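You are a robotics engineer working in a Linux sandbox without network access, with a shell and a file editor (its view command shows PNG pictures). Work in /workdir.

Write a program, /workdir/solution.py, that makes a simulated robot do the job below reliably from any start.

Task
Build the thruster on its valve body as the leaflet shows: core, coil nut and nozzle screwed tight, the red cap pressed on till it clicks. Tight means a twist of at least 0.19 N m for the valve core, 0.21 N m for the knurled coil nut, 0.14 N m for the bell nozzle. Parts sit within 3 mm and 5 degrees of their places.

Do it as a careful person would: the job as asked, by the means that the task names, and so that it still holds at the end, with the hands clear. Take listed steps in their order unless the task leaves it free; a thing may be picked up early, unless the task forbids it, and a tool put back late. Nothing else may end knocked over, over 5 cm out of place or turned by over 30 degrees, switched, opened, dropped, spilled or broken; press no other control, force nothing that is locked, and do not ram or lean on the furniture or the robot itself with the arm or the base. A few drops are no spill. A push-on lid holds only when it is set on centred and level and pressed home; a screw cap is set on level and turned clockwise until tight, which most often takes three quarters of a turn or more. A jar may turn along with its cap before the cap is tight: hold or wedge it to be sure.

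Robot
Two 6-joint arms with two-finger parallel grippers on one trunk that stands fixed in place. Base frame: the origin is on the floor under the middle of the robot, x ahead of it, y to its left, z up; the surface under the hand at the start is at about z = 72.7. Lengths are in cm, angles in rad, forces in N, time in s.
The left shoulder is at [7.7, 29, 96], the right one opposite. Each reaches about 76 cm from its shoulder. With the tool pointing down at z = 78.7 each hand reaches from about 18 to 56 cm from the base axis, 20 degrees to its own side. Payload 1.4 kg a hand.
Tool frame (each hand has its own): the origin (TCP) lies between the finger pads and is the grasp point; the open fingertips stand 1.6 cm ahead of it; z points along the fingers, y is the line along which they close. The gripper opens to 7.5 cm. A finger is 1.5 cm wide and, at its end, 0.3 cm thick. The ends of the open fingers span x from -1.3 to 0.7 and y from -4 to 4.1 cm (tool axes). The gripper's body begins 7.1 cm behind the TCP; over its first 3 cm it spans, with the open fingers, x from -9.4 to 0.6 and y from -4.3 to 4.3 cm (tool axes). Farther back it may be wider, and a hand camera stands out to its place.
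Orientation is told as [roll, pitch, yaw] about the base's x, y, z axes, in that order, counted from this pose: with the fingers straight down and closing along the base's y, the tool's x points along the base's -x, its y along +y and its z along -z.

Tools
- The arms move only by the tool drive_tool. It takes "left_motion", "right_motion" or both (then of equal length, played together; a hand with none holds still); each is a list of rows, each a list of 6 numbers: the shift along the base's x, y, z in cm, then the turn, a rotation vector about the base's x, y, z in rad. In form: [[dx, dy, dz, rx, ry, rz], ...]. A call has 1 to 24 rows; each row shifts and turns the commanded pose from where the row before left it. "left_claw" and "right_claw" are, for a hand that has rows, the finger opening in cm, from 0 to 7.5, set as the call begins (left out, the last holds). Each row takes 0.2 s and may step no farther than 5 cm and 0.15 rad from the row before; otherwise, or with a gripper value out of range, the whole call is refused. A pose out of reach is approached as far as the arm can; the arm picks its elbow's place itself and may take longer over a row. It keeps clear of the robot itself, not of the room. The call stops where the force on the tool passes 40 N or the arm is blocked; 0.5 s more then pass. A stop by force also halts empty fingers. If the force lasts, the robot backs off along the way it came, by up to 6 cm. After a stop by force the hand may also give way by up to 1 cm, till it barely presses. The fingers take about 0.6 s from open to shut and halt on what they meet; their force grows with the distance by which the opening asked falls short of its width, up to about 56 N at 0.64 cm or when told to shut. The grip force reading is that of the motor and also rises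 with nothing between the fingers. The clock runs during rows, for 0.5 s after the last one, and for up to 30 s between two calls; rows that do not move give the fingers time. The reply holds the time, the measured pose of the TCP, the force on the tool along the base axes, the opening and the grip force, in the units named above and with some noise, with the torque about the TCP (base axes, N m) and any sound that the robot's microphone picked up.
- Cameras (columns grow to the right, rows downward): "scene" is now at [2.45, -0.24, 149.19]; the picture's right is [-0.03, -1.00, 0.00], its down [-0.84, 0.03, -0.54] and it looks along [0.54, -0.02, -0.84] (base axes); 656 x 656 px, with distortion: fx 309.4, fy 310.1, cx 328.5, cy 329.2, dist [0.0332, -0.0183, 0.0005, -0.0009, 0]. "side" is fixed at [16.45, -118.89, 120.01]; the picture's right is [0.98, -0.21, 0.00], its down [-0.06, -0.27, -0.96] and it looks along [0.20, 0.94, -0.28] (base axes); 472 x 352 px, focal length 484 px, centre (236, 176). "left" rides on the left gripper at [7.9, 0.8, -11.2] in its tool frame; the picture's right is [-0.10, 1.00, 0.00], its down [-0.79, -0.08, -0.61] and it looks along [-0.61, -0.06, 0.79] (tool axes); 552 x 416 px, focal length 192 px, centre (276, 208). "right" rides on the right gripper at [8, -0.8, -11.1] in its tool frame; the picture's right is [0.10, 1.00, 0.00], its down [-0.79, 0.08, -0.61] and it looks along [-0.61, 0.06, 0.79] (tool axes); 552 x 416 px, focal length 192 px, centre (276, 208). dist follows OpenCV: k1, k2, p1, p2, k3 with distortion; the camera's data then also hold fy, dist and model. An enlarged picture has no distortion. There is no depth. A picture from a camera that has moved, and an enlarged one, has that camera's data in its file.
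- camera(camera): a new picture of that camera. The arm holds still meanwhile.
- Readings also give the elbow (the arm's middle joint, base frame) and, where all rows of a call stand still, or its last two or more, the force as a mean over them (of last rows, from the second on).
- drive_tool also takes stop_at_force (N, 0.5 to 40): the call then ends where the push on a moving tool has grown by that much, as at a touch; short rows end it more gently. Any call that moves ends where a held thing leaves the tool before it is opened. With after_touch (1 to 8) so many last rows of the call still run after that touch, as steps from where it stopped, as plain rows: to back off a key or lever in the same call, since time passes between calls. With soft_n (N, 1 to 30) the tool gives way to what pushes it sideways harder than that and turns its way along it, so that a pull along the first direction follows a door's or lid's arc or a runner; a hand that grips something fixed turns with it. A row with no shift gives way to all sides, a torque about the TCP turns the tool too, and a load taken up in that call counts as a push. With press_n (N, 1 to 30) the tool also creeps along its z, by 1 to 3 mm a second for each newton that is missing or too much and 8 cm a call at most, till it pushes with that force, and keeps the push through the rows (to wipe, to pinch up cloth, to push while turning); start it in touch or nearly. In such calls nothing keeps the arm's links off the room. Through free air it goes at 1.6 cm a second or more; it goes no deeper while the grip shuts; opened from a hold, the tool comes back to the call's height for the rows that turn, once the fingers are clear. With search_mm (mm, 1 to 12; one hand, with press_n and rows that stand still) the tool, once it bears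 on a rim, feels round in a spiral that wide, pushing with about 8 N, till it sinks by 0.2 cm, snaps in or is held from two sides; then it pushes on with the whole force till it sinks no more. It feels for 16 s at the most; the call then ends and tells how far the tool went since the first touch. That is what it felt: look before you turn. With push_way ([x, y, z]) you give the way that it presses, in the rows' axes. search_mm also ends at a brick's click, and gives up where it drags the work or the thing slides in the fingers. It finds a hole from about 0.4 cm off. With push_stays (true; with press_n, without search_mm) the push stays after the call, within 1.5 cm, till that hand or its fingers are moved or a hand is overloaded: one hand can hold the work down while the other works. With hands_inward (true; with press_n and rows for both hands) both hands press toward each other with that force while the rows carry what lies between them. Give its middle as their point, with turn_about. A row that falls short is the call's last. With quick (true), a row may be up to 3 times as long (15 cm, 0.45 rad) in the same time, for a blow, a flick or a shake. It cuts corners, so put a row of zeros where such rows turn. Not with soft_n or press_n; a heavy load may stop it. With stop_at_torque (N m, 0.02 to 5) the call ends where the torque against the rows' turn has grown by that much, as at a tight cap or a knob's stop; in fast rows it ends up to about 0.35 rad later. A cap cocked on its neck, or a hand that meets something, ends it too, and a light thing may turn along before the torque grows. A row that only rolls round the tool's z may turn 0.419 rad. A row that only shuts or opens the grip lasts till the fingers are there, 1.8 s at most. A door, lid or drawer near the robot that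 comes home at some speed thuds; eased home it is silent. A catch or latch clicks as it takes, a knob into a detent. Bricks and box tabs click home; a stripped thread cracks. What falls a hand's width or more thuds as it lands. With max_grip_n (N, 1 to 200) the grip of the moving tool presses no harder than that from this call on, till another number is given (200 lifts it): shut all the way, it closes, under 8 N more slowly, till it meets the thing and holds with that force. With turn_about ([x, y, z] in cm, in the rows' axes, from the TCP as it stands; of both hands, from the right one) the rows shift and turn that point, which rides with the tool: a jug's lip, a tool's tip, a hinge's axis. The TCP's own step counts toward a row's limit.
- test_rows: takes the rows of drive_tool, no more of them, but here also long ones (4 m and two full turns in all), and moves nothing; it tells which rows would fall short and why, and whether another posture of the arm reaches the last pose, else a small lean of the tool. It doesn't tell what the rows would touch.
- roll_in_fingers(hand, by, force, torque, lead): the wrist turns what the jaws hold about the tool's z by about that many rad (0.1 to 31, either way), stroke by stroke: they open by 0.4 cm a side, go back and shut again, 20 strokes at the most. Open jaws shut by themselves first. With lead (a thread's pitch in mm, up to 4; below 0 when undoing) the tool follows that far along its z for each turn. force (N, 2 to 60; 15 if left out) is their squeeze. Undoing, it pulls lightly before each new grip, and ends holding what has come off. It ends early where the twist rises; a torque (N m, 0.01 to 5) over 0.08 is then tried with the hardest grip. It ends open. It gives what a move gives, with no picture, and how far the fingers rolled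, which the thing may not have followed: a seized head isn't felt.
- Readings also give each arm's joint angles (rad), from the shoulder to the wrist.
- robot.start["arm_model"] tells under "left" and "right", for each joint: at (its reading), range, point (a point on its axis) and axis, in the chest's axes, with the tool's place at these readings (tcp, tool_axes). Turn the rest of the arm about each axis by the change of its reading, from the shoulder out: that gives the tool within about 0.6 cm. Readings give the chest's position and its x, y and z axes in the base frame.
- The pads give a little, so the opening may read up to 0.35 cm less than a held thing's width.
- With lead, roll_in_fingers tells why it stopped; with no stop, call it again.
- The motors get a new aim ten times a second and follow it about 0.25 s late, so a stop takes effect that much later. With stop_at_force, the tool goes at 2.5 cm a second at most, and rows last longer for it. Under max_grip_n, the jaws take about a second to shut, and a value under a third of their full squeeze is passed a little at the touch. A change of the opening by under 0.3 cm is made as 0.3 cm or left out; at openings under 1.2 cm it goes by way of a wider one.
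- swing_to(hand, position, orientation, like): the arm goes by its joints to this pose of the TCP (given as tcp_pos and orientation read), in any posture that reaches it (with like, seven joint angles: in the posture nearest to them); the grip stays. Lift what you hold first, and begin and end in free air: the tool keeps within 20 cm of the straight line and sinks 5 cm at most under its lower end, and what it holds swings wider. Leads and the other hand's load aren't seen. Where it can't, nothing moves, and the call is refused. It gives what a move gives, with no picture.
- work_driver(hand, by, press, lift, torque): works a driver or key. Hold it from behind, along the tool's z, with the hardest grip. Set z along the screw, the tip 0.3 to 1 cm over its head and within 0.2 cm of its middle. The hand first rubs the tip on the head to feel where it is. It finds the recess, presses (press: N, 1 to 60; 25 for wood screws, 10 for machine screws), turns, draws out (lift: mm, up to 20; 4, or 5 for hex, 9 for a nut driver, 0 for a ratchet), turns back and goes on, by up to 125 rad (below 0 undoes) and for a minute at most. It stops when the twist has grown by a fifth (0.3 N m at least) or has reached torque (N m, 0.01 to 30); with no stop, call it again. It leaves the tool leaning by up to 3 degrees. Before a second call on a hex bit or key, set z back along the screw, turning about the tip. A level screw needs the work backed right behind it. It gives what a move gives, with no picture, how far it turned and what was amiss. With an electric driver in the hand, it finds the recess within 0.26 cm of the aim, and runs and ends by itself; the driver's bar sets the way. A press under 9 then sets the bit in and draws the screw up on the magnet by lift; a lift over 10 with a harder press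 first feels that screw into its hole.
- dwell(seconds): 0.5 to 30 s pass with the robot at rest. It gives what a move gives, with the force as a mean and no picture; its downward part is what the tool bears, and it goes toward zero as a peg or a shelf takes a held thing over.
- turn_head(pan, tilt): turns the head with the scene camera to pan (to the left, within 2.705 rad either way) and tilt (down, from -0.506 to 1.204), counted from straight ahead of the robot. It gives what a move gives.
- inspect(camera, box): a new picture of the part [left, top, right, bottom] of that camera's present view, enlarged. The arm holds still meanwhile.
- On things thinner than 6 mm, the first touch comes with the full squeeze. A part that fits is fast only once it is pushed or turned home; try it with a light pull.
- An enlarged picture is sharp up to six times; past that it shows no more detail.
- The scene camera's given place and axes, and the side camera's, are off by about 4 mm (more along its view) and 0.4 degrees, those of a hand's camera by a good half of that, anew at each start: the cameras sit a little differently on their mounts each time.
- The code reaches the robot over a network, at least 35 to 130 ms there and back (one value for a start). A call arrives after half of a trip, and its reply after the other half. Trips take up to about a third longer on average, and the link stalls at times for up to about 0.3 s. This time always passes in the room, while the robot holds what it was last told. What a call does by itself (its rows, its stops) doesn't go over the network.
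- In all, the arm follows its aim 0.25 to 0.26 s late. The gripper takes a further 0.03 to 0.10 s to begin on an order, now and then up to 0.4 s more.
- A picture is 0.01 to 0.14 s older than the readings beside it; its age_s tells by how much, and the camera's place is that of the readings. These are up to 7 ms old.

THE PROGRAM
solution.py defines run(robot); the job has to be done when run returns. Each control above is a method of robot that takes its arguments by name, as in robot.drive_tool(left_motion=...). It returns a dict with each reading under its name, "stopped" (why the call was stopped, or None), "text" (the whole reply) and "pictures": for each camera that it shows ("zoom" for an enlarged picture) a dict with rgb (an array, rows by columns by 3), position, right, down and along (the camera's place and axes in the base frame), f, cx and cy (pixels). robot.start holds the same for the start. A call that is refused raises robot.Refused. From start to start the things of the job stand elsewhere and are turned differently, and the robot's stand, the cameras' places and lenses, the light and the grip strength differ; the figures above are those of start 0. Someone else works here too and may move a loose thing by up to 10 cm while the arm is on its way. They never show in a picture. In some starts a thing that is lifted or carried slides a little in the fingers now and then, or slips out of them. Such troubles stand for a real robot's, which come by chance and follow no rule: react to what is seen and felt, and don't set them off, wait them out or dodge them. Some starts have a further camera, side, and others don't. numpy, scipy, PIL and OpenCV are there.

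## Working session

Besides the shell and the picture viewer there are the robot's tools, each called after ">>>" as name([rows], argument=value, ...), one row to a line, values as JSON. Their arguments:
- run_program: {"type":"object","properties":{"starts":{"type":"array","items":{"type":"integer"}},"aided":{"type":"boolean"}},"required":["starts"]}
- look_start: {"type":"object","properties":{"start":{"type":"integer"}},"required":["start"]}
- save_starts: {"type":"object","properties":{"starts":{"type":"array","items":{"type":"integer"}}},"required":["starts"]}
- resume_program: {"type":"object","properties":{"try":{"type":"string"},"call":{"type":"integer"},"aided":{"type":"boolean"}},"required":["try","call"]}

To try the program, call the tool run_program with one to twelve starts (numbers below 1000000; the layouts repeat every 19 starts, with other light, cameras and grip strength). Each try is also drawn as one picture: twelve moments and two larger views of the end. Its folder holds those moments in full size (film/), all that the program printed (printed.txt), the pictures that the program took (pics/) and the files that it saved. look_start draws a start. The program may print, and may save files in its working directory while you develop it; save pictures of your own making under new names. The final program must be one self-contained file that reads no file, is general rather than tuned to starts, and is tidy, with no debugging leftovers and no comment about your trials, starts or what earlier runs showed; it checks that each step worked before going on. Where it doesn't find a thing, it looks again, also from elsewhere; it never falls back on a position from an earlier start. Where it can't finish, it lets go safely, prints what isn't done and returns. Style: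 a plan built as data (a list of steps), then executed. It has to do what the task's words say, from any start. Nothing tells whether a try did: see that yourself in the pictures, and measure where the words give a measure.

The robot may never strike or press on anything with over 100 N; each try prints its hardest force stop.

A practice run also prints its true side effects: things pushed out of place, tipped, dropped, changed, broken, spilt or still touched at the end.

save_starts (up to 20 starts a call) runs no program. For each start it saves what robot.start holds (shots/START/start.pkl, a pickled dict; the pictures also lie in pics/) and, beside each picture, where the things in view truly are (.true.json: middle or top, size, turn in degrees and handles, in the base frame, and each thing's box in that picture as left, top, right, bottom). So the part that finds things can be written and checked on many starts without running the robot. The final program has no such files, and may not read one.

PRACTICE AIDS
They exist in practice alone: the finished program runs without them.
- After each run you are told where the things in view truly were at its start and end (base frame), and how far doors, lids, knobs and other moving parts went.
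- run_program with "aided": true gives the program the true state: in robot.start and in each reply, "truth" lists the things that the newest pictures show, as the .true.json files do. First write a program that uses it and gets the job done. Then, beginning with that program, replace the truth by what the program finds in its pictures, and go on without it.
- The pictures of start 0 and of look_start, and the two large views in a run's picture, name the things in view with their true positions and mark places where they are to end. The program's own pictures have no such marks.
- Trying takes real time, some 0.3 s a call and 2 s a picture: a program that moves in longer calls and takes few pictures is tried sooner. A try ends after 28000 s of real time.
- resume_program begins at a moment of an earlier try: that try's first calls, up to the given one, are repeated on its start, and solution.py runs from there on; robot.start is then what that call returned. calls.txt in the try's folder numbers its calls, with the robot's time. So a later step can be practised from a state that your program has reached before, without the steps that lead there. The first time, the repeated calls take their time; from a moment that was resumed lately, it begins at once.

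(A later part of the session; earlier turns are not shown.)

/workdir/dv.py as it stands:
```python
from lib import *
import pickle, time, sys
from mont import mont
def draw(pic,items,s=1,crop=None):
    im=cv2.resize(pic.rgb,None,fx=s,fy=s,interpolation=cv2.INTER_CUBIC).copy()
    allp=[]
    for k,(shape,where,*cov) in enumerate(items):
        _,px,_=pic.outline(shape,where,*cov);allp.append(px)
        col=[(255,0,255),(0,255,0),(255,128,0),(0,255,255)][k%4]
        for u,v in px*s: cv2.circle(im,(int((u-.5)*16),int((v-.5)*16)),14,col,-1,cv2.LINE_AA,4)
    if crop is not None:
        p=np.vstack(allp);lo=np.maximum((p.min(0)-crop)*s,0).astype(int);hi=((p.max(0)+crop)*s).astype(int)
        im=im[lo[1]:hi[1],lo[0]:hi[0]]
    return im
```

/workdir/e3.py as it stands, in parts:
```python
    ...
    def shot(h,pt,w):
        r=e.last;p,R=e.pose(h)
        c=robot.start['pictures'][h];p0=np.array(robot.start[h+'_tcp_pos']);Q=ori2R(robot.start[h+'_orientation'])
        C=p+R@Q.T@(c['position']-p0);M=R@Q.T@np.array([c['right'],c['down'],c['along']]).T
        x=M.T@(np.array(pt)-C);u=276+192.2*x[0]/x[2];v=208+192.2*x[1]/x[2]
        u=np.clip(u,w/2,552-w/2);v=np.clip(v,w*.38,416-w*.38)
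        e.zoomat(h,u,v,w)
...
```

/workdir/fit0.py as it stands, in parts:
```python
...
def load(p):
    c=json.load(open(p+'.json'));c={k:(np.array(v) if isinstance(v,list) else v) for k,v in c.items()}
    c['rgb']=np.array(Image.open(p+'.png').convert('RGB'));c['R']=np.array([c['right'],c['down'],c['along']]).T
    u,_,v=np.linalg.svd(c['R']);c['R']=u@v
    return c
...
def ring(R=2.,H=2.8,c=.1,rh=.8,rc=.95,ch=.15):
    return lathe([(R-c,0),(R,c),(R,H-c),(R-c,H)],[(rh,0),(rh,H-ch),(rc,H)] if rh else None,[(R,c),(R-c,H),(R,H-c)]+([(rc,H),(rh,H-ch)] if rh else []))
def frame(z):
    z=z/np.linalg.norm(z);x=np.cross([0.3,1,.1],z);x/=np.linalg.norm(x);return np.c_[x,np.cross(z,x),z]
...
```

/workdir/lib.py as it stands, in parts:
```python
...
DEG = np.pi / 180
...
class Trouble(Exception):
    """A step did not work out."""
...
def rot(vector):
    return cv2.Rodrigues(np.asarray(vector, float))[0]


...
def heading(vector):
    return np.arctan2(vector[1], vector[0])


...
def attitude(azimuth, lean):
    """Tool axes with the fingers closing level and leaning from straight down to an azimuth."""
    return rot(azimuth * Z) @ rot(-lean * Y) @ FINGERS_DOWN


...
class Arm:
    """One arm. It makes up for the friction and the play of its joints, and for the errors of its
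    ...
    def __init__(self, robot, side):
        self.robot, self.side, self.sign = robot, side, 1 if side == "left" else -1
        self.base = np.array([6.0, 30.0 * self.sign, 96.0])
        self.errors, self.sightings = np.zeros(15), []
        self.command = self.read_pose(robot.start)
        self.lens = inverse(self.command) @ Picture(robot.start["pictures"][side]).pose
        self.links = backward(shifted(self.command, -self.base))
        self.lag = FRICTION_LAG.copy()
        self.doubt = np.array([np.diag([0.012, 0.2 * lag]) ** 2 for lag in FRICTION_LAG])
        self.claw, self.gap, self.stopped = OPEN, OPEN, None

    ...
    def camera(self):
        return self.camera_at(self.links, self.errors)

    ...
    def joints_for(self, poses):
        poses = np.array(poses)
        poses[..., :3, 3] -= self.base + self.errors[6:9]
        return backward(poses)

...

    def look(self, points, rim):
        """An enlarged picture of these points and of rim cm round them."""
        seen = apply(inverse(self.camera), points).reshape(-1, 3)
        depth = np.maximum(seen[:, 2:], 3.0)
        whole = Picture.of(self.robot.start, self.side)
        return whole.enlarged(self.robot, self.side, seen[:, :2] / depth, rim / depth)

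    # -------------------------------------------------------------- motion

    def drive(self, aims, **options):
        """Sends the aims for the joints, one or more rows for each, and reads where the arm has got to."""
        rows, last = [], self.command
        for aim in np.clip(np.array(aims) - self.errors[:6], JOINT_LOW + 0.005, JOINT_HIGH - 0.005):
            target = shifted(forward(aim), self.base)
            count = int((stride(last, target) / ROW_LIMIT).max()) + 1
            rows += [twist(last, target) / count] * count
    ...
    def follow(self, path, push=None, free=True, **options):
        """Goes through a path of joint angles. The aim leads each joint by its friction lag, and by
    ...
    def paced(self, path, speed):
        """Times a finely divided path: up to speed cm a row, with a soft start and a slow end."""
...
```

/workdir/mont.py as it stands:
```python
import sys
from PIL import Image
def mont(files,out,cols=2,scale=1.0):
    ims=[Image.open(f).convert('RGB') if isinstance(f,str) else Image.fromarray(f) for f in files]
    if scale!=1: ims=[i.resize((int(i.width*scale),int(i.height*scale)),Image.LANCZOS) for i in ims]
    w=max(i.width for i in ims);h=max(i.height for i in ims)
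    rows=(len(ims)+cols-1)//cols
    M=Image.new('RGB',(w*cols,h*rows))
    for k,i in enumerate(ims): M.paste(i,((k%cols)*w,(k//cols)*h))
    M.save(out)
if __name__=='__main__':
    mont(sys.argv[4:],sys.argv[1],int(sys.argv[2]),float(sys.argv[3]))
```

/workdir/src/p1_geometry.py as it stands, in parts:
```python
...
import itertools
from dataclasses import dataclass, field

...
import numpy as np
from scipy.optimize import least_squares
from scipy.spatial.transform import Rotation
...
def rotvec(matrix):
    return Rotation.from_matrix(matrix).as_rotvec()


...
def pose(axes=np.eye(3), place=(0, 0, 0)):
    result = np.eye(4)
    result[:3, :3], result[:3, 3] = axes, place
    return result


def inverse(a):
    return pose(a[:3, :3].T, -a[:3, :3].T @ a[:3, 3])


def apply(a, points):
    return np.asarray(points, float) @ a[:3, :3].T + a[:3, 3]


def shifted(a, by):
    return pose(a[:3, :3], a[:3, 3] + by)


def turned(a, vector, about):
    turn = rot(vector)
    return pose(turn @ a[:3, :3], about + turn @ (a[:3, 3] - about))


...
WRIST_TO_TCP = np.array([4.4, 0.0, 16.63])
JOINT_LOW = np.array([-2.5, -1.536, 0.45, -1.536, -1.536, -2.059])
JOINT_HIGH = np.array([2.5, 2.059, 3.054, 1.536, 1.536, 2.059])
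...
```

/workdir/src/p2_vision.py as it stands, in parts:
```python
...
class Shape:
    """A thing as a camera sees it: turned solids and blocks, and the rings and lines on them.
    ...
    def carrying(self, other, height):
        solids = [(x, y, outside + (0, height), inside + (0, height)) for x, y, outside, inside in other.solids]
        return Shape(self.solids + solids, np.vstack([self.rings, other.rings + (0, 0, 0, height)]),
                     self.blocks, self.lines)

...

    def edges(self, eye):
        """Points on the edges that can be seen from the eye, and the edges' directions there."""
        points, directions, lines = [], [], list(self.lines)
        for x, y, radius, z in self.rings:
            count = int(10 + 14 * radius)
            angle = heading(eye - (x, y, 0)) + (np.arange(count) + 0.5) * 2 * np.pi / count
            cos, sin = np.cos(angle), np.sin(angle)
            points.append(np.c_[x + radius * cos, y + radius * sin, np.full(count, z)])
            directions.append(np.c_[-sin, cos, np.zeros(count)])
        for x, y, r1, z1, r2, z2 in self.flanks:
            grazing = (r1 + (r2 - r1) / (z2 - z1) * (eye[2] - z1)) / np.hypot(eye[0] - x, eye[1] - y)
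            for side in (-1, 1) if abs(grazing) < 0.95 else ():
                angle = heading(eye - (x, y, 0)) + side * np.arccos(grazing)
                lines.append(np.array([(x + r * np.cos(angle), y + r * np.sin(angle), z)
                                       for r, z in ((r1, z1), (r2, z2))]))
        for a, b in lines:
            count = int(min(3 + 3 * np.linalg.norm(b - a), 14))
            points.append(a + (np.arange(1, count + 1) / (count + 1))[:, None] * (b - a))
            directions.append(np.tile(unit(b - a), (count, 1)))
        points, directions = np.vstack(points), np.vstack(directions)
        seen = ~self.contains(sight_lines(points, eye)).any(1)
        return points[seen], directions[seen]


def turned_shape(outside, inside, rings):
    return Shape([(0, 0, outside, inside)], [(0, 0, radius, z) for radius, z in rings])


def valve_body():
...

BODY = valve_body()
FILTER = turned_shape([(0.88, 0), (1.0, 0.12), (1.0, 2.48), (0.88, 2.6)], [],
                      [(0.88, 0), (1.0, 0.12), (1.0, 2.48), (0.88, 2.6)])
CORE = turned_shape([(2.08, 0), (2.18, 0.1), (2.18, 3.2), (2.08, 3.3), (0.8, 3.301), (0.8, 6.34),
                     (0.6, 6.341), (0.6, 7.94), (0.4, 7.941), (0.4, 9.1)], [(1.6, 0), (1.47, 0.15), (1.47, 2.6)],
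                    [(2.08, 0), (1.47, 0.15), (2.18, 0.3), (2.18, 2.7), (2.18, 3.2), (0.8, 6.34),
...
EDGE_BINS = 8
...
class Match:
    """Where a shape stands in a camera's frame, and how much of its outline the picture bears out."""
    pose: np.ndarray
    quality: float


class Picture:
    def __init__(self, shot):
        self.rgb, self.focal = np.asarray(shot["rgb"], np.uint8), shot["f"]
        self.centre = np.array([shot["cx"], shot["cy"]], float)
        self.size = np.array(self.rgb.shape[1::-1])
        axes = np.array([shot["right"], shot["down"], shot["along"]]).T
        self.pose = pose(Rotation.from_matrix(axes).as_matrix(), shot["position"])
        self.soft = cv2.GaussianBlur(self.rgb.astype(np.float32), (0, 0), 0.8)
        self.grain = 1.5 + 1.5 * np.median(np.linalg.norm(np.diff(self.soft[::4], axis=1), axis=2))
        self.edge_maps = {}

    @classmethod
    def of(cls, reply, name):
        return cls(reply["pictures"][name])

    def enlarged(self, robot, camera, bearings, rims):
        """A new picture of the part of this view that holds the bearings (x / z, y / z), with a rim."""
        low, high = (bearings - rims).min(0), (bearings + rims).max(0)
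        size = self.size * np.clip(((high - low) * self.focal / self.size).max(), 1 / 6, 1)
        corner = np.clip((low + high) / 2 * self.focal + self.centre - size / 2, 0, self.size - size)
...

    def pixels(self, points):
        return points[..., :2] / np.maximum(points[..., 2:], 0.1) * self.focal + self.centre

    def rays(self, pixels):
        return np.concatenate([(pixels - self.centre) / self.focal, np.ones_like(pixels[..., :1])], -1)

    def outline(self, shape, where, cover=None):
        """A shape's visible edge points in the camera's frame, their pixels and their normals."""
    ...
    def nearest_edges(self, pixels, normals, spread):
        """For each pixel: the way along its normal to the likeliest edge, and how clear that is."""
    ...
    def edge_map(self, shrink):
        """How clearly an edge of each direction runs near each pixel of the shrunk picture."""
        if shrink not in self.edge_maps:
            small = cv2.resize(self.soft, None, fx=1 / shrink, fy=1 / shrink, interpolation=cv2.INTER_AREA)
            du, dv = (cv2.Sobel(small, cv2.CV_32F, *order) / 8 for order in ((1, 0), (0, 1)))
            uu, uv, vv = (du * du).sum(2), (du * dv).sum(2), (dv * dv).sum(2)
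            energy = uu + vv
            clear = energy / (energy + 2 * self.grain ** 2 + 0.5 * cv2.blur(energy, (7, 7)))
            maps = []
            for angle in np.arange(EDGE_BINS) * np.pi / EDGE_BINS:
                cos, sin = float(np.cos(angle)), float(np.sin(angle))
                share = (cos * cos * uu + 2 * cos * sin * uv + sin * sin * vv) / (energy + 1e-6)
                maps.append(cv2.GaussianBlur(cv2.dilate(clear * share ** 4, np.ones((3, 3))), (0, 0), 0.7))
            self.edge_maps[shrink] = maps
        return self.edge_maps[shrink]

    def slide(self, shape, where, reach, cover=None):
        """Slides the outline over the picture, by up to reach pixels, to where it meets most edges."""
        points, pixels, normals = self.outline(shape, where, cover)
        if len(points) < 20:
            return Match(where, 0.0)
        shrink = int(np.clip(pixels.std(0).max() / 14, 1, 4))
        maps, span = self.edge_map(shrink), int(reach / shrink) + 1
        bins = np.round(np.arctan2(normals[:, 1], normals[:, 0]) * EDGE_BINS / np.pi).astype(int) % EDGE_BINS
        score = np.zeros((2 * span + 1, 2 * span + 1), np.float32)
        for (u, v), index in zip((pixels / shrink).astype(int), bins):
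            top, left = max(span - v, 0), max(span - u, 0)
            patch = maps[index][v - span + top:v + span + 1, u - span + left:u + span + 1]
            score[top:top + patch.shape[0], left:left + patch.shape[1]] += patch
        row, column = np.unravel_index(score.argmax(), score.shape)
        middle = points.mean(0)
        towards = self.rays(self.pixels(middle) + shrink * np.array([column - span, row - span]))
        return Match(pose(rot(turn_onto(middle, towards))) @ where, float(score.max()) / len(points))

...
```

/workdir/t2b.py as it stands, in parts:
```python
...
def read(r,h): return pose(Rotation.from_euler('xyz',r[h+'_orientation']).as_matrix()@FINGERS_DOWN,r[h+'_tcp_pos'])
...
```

View /workdir/v/a.png

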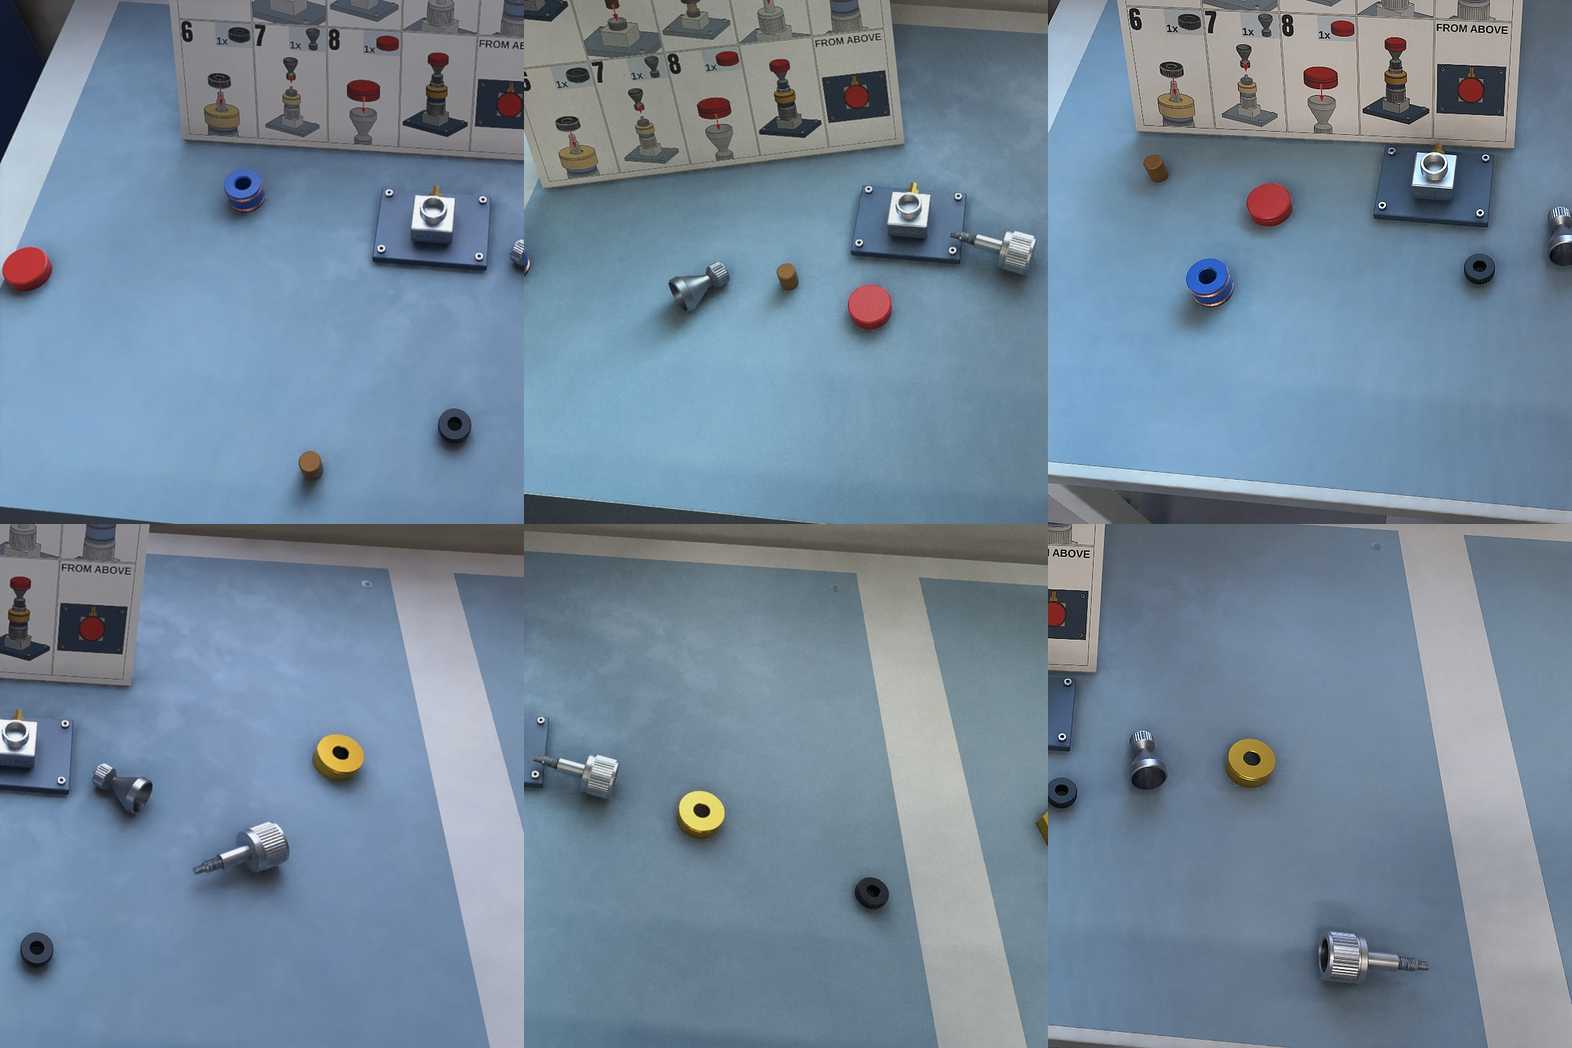

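```bash
cd /workdir && python3 - <<'EOF'
p='/workdir/src/p2_vision.py';s=open(p).read()
i=s.index("    def slide(self")
s=s[:i]+'''    def slide(self, shape, where, leeway, cover=None):
        """Slides the outline within the leeway's plane to where it meets the most edges."""
        points, pixels, normals = self.outline(shape, where, cover)
        if len(points) < 20:
            return Match(where, 0.0)
        shrink = int(np.clip(pixels.std(0).max() / 14, 1, 4))
        maps = self.edge_map(shrink)
        count = int(leeway.sideways * self.focal / points[:, 2].mean() / shrink / 1.3) + 1
        steps = np.linspace(-leeway.sideways, leeway.sideways, 2 * count + 1)
        shifts = np.array(list(itertools.product(steps, steps))) @ np.linalg.svd(leeway.normal[None])[2][1:]
        at = np.clip(self.pixels(points + shifts[:, None]) / shrink, 0, np.array(maps.shape[:0:-1]) - 1).astype(int)
        bins = np.round(np.arctan2(normals[:, 1], normals[:, 0]) * EDGE_BINS / np.pi).astype(int) % EDGE_BINS
        score = maps[bins, at[..., 1], at[..., 0]].mean(1)
        return Match(shifted(where, shifts[score.argmax()]), float(score.max()))

    def fit(self, shape, where, leeway, cover=None, spreads=(3, 3, 2, 1.5, 1, 1, 1)):
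        """Draws the outline onto the picture's edges, in all six ways that the leeway allows."""
        start, firmness = where, leeway.firmness()
        for spread in spreads:
            points, pixels, normals = self.outline(shape, where, cover)
            if len(points) < 20:
                return Match(where, 0.0)
            offset, clear = self.nearest_edges(pixels, normals, spread)
            middle = points.mean(0)
            slope = np.c_[normals, -(normals * (pixels - self.centre)).sum(1) / self.focal] * self.focal / points[:, 2:]
            slopes = np.c_[slope, np.cross(points - middle, slope)]
            home = np.r_[apply(start @ inverse(where), middle) - middle, rotvec(start[:3, :3] @ where[:3, :3].T)]
            step = np.zeros(6)
            for _ in range(4):
                weight = clear / (1 + ((slopes @ step - offset) / (0.6 * spread)) ** 2) / (1.5 * spread) ** 2
                step = np.linalg.solve(slopes.T @ (weight[:, None] * slopes) + firmness,
                                       slopes.T @ (weight * offset) + firmness @ home)
            where = shifted(turned(where, step[3:], middle), step[:3])
        return Match(where, float(np.mean(clear * np.exp(-0.5 * (slopes @ step - offset) ** 2))))

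    def locate(self, shape, guesses, leeway, cover=None, tries=3):
        """The best match near any of the guesses. Poses, leeway and cover are in the base frame."""
        back = inverse(self.pose)
        leeway = replace(leeway, normal=back[:3, :3] @ leeway.normal)
        hides = cover and (lambda points: cover(apply(self.pose, points)))
        slid = sorted((self.slide(shape, back @ guess, leeway, hides) for guess in guesses), key=lambda m: -m.quality)
        best = max((self.fit(shape, match.pose, leeway, hides) for match in slid[:tries]), key=lambda m: m.quality)
        return Match(self.pose @ best.pose, best.quality)

    def region(self, points):
        """The pixels within the hull of points in the base frame."""
        mask = np.zeros(self.rgb.shape[:2], np.uint8)
        corners = np.clip(self.pixels(apply(inverse(self.pose), points)), -3000, 3000).astype(np.int32)
        return cv2.fillConvexPoly(mask, cv2.convexHull(corners), 1).astype(bool)

    def at_height(self, pixel, height):
        ray = self.pose[:3, :3] @ self.rays(np.asarray(pixel, float))
        return self.pose[:3, 3] + ray * (height - self.pose[2, 3]) / ray[2]


'''
s=s.replace('''    """Where a shape stands in a camera's frame, and how much of its outline the picture bears out."""
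    pose: np.ndarray
    quality: float
''','''    """Where a shape stands, and how much of its outline the picture bears out."""
    pose: np.ndarray
    quality: float


@dataclass
class Leeway:
    """How far a shape may be off a guess: within a plane and across it, tilted against it and turned in it."""
    normal: np.ndarray
    sideways: float
    across: float
    tilt: float
    turn: float

    def firmness(self):
        along = np.outer(self.normal, self.normal)
        flat = np.eye(3) - along
        return block_diag(flat / self.sideways ** 2 + along / self.across ** 2,
                          flat / self.tilt ** 2 + along / self.turn ** 2)
''')
s=s.replace('''    def __init__(self, shot):''','''    def __init__(self, shot, where=None):''')
s=s.replace('''        self.pose = pose(Rotation.from_matrix(axes).as_matrix(), shot["position"])''','''        self.pose = pose(Rotation.from_matrix(axes).as_matrix(), shot["position"]) if where is None else where''')
s=s.replace('''            self.edge_maps[shrink] = maps''','''            self.edge_maps[shrink] = np.pad(np.array(maps)[:, 1:-1, 1:-1], ((0, 0), (1, 1), (1, 1)))''')
a=s.index("    @classmethod");b=s.index("    def pixels(self")
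s=s[:a]+s[b:]
s+='''class Camera:
    """Takes enlarged pictures of chosen places."""

    def __init__(self, robot, name):
        self.robot, self.name, self.whole = robot, name, Picture(robot.start["pictures"][name])

    def picture(self, where, points, rim):
        """A picture of the points and of rim cm round them, with the camera standing at a given pose."""
        seen = apply(inverse(where), points).reshape(-1, 3)
        depth = np.maximum(seen[:, 2:], 3.0)
        low, high = ((seen[:, :2] - rim) / depth).min(0), ((seen[:, :2] + rim) / depth).max(0)
        view = self.whole
        size = view.size * np.clip(((high - low) * view.focal / view.size).max(), 1 / 6, 1)
        corner = np.clip((low + high) / 2 * view.focal + view.centre - size / 2, 0, view.size - size)
        reply = self.robot.inspect(camera=self.name, box=np.round(np.r_[corner, corner + size]).astype(int).tolist())
        return Picture(reply["pictures"]["zoom"], where)


'''
s=s.replace('''BODY = valve_body()
''','''BODY = valve_body()
LEAFLET_CORNERS = np.array([(0, -21, 0.2), (0, 21, 0.2), (15.2, 21, 26.4), (15.2, -21, 26.4)])
LEAFLET = Shape(lines=[(a + (b - a) * share, a + (b - a) * (share + 0.5)) for share in (0, 0.5)
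                       for a, b in zip(LEAFLET_CORNERS, np.roll(LEAFLET_CORNERS, 1, 0))])
''')
s=s.replace('''    def edges(self, eye):''','''    def hull(self):
        """Points round each ring."""
        angle = np.linspace(0, 2 * np.pi, 12, endpoint=False)
        return np.vstack([np.c_[x + radius * np.cos(angle), y + radius * np.sin(angle), np.full(12, z)]
                          for x, y, radius, z in self.rings])

    def edges(self, eye):''')
open(p,'w').write(s)
p='/workdir/src/p1_geometry.py';s=open(p).read()
s=s.replace("from dataclasses import dataclass, field","from dataclasses import dataclass, replace").replace("from scipy.optimize","from scipy.linalg import block_diag\nfrom scipy.optimize")
s=s.replace("JOINT_LOW = np.array([-2.5, -1.536, 0.45,","JOINT_LOW = np.array([-2.5, -1.536, 0.6,")
open(p,'w').write(s)
EOF
cat > t6.py <<'EOF'
from dv import *
import json,glob
from fit0 import load
np.set_printoptions(suppress=True,precision=2,linewidth=200)
def rundir(s): return f'runs/00{3 if s<12 else 4}_start{s}'
# colours of the parts
for name in ['filter','solenoid','shield','nut','cap','core','bell']:
  out=[]
  for s in range(19):
    tr=json.load(open(rundir(s)+'/truth.json'));tr=tr if isinstance(tr,list) else tr['truth']
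    t=[t for t in tr if name in t['name']]
    if not t: continue
    t=t[0]
    for k in ('004','005'):
        P=Picture(load(rundir(s)+f'/pics/{k}_zoom'))
        u=P.pixels(apply(inverse(P.pose),t['centre']))
        if (u>30).all() and (u<626).all():
            u=u.astype(int);patch=P.soft[u[1]-22:u[1]+22,u[0]-22:u[0]+22].reshape(-1,3)
            bg=np.median(P.soft[max(u[1]-70,0):u[1]+70,max(u[0]-70,0):u[0]+70].reshape(-1,3),0)
            d=np.linalg.norm(patch-bg,axis=1);sel=patch[d>np.percentile(d,80)]
            out.append(np.r_[np.median(sel,0),bg]);break
  out=np.array(out);print(name,len(out));print('  ',' '.join('%d,%d,%d'%tuple(o[:3]) for o in out))
print('mat',' '.join('%d,%d,%d'%tuple(o[3:]) for o in out))
EOF
cat src/p1* src/p2* > lib.py; python3 t6.py
```

```text
filter 19
   79,69,58 58,52,42 58,46,33 70,50,31 72,57,43 63,56,50 148,122,95 94,77,64 69,57,41 60,48,35 67,56,47 80,63,48 68,55,42 67,54,42 64,51,42 85,73,55 77,70,64 74,61,47 82,62,49
solenoid 18
   11,34,87 9,26,64 4,19,51 7,23,57 11,33,76 10,27,74 16,36,87 9,31,91 25,51,90 7,27,70 9,25,75 19,44,94 12,31,73 11,34,72 30,57,109 15,36,95 5,23,59 12,32,82
shield 18
   47,38,27 254,244,120 21,24,19 40,42,29 35,34,35 43,29,20 80,53,21 87,63,24 50,37,32 73,61,25 19,21,21 25,18,18 53,35,16 48,32,17 32,24,19 94,78,40 88,65,18 31,34,29
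nut 19
   26,37,49 15,18,23 15,20,22 17,22,26 21,28,38 17,21,28 32,38,46 27,31,40 16,20,23 22,27,37 21,28,38 27,36,49 20,26,33 19,26,33 18,26,33 28,39,51 22,26,31 20,28,35 37,47,63
cap 18
   110,39,46 108,40,44 66,19,19 139,44,45 112,40,45 249,104,106 161,63,71 145,52,53 178,73,81 161,51,54 207,104,119 208,68,75 135,52,57 107,46,50 191,65,67 167,64,69 194,60,62 218,76,83
core 19
   90,115,147 59,66,76 47,56,59 171,168,179 196,211,223 48,56,68 41,46,51 100,111,128 162,174,183 209,215,228 177,194,206 61,74,91 54,65,79 218,223,232 58,72,87 70,88,106 70,83,96 204,215,229 71,90,109
bell 18
   56,67,82 31,34,40 41,51,58 43,47,53 53,68,82 35,42,52 74,81,90 47,52,59 42,54,61 63,87,111 152,168,183 26,35,45 45,55,64 63,72,83 56,66,76 47,56,66 47,57,67 66,79,98
mat 143,177,219 93,115,132 99,134,154 102,123,144 127,168,201 106,132,163 221,251,254 128,148,174 114,150,172 121,165,203 87,105,116 149,197,240 122,155,184 121,150,182 134,170,208 121,145,169 103,139,169 107,135,155
```

```bash
cd /workdir && python3 - <<'EOF'
p='/workdir/src/p2_vision.py';s=open(p).read()
s=s.replace('''    def picture(self, where, points, rim):
        """A picture of the points and of rim cm round them, with the camera standing at a given pose."""
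        seen = apply(inverse(where), points).reshape(-1, 3)
        depth = np.maximum(seen[:, 2:], 3.0)
        low, high = ((seen[:, :2] - rim) / depth).min(0), ((seen[:, :2] + rim) / depth).max(0)
        view = self.whole
''','''    def picture(self, points, rim, where=None):
        """A picture of the points and of rim cm round them. A camera that moves is told where it is."""
        view = self.whole
        seen = apply(inverse(view.pose if where is None else where), points).reshape(-1, 3)
        depth = np.maximum(seen[:, 2:], 3.0)
        low, high = ((seen[:, :2] - rim) / depth).min(0), ((seen[:, :2] + rim) / depth).max(0)
''')
s=s.replace('''    def at_height(self''','''    def tinted(self, colour):
        """The pixels that have one of the parts' colours."""
        if not self.tints:
            red, green, blue = np.moveaxis(self.soft + 8, 2, 0)
            light = red + green + blue
            small = cv2.resize(light / 3.2, None, fx=1 / 8, fy=1 / 8, interpolation=cv2.INTER_AREA).astype(np.uint8)
            ground = 3.2 * cv2.resize(cv2.medianBlur(small, 15), light.shape[::-1]).astype(np.float32)
            self.tints = {"red": (red > 1.5 * green) & (red > 1.4 * blue),
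                          "blue": (blue > 1.55 * green) & (blue > 2 * red),
                          "yellow": (green > 1.35 * blue) & (red < 1.5 * green) & (red > 0.85 * green),
                          "brown": (red > 1.1 * green) & (red < 1.8 * green) & (red > 1.3 * blue)}
            plain = ~sum(self.tints.values()).astype(bool)
            contrast = cv2.morphologyEx(light, cv2.MORPH_GRADIENT, np.ones((5, 5)))
            self.tints.update(black=plain & (light < 0.55 * ground), steel=plain & (contrast > 0.25 * ground))
        return self.tints[colour]

    def at_height(self''')
s=s.replace("self.edge_maps = {}","self.edge_maps, self.tints = {}, {}")
for n in ("FILTER","CORE","COIL","SHIELD","NUT","NOZZLE","CAP"):
    s=s.replace(f"\n{n} = turned_shape(",f"\n{n}_SHAPE = turned_shape(")
open(p,'w').write(s)
p='/workdir/src/p3_arm.py';s=open(p).read()
a=s.index("        seen = apply(inverse(self.camera), points)");b=s.index("    # -------------------------------------------------------------- motion")
s=s[:a]+"        return self.eye.picture(points, rim, self.camera)\n\n"+s[b:]
s=s.replace('''        self.lens = inverse(self.command) @ Picture(robot.start["pictures"][side]).pose
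''','''        self.eye = Camera(robot, side)
        self.lens = inverse(self.command) @ self.eye.whole.pose
''')
open(p,'w').write(s)
EOF
cat > src/p4_bench.py <<'EOF'
# ------------------------------------------------------------------ the parts

TABLE = 72.7


@dataclass(frozen=True, eq=False)
class Part:
    """A part of the thruster. seat is the height of its foot over the table once it is mounted.
    It is held at the height hold, with the tool's z at an angle within leans to its axis.
    rests are the tilts at which it can lie on the table, the likeliest first."""
    name: str
    shape: Shape
    colour: str
    rests: tuple
    seat: float
    hold: float
    leans: tuple
    squeeze: float

    @property
    def profile(self):
        return self.shape.solids[0][2]

    @property
    def height(self):
        return self.profile[-1, 1]

    @property
    def radius(self):
        return self.profile[:, 0].max()

    @property
    def width(self):
        """Its width where it is held."""
        return 2 * np.interp(self.hold, self.profile[:, 1], self.profile[:, 0])

    def middle(self, where):
        return apply(where, self.hold * Z)

    def resting(self, place, tilt, azimuth=0.0):
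        """Its pose on the table with the held spot over a place."""
        axes = rot(azimuth * Z) @ rot(tilt * DEG * Y)
        lowest = (self.profile[:, 1] * axes[2, 2] - self.profile[:, 0] * abs(axes[2, 0])).min()
        return pose(axes, np.r_[place[:2] - self.hold * axes[:2, 2], TABLE - lowest])

    def balls(self, where):
        """Balls (x, y, z, radius) that about fill it."""
        heights = np.linspace(min(self.radius, self.height / 2), self.height - min(0.8, self.height / 2),
                              int(self.height / 2) + 1)
        radii = [self.profile[np.abs(self.profile[:, 1] - z) < 1.7, 0].max() + 0.2 for z in heights]
        return np.c_[apply(where, heights[:, None] * Z), radii]


FILTER = Part("filter", FILTER_SHAPE, "brown", (0, 90), 3.3, 2.05, (20, 55), 20)
CORE = Part("valve core", CORE_SHAPE, "steel", (90, 106, 0), 3.3, 1.6, (30, 68), 200)
COIL = Part("coil", COIL_SHAPE, "blue", (0, 90), 6.6, 1.4, (20, 60), 25)
SHIELD = Part("shield", SHIELD_SHAPE, "yellow", (0, 180, 90), 7.9, 1.0, (20, 60), 20)
NUT = Part("coil nut", NUT_SHAPE, "black", (0, 90), 9.8, 0.8, (20, 60), 25)
NOZZLE = Part("nozzle", NOZZLE_SHAPE, "steel", (80, 0, 180), 11.3, 0.95, (85, 95), 30)
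CAP = Part("cap", CAP_SHAPE, "red", (0, 180, 90), 15.7, 0.9, (20, 60), 15)
PARTS = (CAP, COIL, SHIELD, FILTER, NUT, CORE, NOZZLE)


# ------------------------------------------------------------------ the bench

WORK_AREAS = (((18, 2), (72, 64)), ((18, -50), (72, 12)))


def on_table(x, y, yaw=0.0):
    return pose(rot(yaw * Z), (x, y, TABLE))


def corners(low, high, z=TABLE):
    return np.array([(x, y, z) for x in (low[0], high[0]) for y in (low[1], high[1])])


def tilt_of(where):
    return np.arccos(np.clip(where[2, 2], -1, 1))


class Bench:
    """What is known of the bench: the valve body with what is on it, the leaflet and the loose parts."""

    def __init__(self, robot):
        self.eye = Camera(robot, "scene")
        self.body = self.leaflet = None
        self.mounted, self.loose = {}, {}

    @property
    def stack(self):
        shape = BODY
        for part, height in self.mounted.items():
            shape = shape.carrying(part.shape, height)
        return shape

    @property
    def top(self):
        return max([BOSS_TOP] + [height + part.height for part, height in self.mounted.items()])

    def find_fixtures(self):
        """Finds the valve body and the leaflet, first roughly and then closely."""
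        wide = self.eye.picture(np.vstack([corners((30, -35), (80, 55)), (90, 10, 100)]), 0)
        found = []
        for shape, xs, ys, yaws, step in ((BODY, (36, 72), (-24, 25), (-6, 7), 6),
                                          (LEAFLET, (50, 82), (-12, 43), (-24, 25), 6)):
            guesses = [on_table(x, y, yaw * DEG) for x in range(*xs, step) for y in range(*ys, step)
                       for yaw in range(*yaws, 4)]
            found.append(wide.locate(shape, guesses, Leeway(Z, step / 2, 0.2, 0.5 * DEG, 3 * DEG), tries=6))
        close = self.eye.picture(found[0].pose[:3, 3] + 2 * Z, 9)
        body = close.locate(BODY, [found[0].pose], Leeway(Z, 1.0, 0.1, 0.2 * DEG, 3 * DEG))
        if body.quality < 0.45 or found[1].quality < 0.3:
            raise Trouble("the valve body or the leaflet is not to be seen")
        self.body, self.leaflet = (on_table(*m.pose[:2, 3], heading(m.pose[:3, 0])) for m in (body, found[1]))
        self.qualities = body.quality, found[1].quality

    def survey(self):
        """Finds the loose parts. Where one was before is tried first, then all spots of its colour."""
        pictures = [self.eye.picture(corners(*area), 0) for area in WORK_AREAS]
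        taken = [apply(self.leaflet, LEAFLET_CORNERS * (1, 1.01, 1)), corners((0, -120), (100, -52)),
                 apply(self.body, np.vstack([corners((-2.6, -2.6), (4.5, 2.6), z) for z in (1.0, self.top)]))]
        before, self.loose, self.scores = self.loose, {}, {}
        for part in PARTS:
            if part in self.mounted:
                continue
            views = [(picture, ~sum(picture.region(points) for points in taken).astype(bool)) for picture in pictures]
            best = Match(None, 0.0)
            for guesses in self.guesses(part, views, before.get(part)):
                best = max([best] + [self.check(part, *guess) for guess in guesses], key=lambda m: m.quality)
                if best.quality > 0.55:
                    break
            self.scores[part] = best
            if best.quality > 0.35:
                self.loose[part] = best.pose
                taken.append(apply(best.pose, part.shape.hull()))

    def guesses(self, part, views, before):
        """Yields lists of (picture, free pixels, poses, reach), the likelier lists first."""
        if before is not None:
            yield [(picture, free, [before], 0.6) for picture, free in views]
        spots = []
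        for picture, free in views:
            blur = part.radius * 0.6 * picture.focal / (picture.pose[2, 3] - TABLE) * 0.8
            share = cv2.GaussianBlur((picture.tinted(part.colour) & free).astype(np.float32), (0, 0), blur)
            peaks = np.argwhere((share >= cv2.dilate(share, np.ones((21, 21)))) & (share > 0.2))
            for row, column in sorted(peaks, key=lambda peak: -share[tuple(peak)])[:6]:
                spots.append((picture, free, picture.at_height((column, row), TABLE + 1.5)))
        for tilts in (part.rests[:1], part.rests[1:]):
            yield [(picture, free, [part.resting(spot, tilt, azimuth * DEG) for tilt in tilts
                                    for azimuth in (range(0, 360, 12) if tilt % 180 else [0])],
                    1.0 + part.height / 3) for picture, free, spot in spots]

    def check(self, part, picture, free, poses, reach):
        """A match whose quality tells how well both the edges and the colour agree."""
        match = picture.locate(part.shape, poses, Leeway(Z, reach, 0.2, 2 * DEG, 10 * DEG))
        hull = apply(match.pose, part.shape.hull())
        pixels, region = picture.pixels(apply(inverse(picture.pose), hull)), picture.region(hull)
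        if (pixels < 0).any() or (pixels > picture.size).any() or free[region].mean() < 0.6:
            return Match(match.pose, 0.0)
        return Match(match.pose, match.quality * min(picture.tinted(part.colour)[region].mean() / 0.25, 1.0))


EOF
sed -i 's/^BODY = valve_body()/BODY, BOSS_TOP = valve_body(), 4.55/' src/p2_vision.py
cat > e7.py <<'EOF'
import pickle
def run(robot):
    arms=[Arm(robot,h) for h in ('left','right')]
    for a in arms:
        q=a.joints_for(pose(attitude(a.sign*.9,.2),[22,a.sign*50,100]));a.follow(a.paced(np.linspace(a.joints,q,20)[1:],4))
    shots=[]
    class R:
        start=robot.start
        def inspect(s,**k):
            r=robot.inspect(**k);shots.append(r['pictures']['zoom']);s.truth=r.get('truth');return r
    r=R();b=Bench(r)
    try:
        b.find_fixtures()
    except Trouble as e: print(e)
    for area in WORK_AREAS: b.eye.picture(corners(*area),0)
    t=robot.camera(camera='scene')
    pickle.dump((robot.start['pictures']['scene'],shots,t['truth']),open('survey.pkl','wb'))
EOF
cat src/p1* src/p2* src/p3* src/p4* > lib.py; cat lib.py e7.py > solution.py; python3 -c "import solution"
```

```text
(no output)
```

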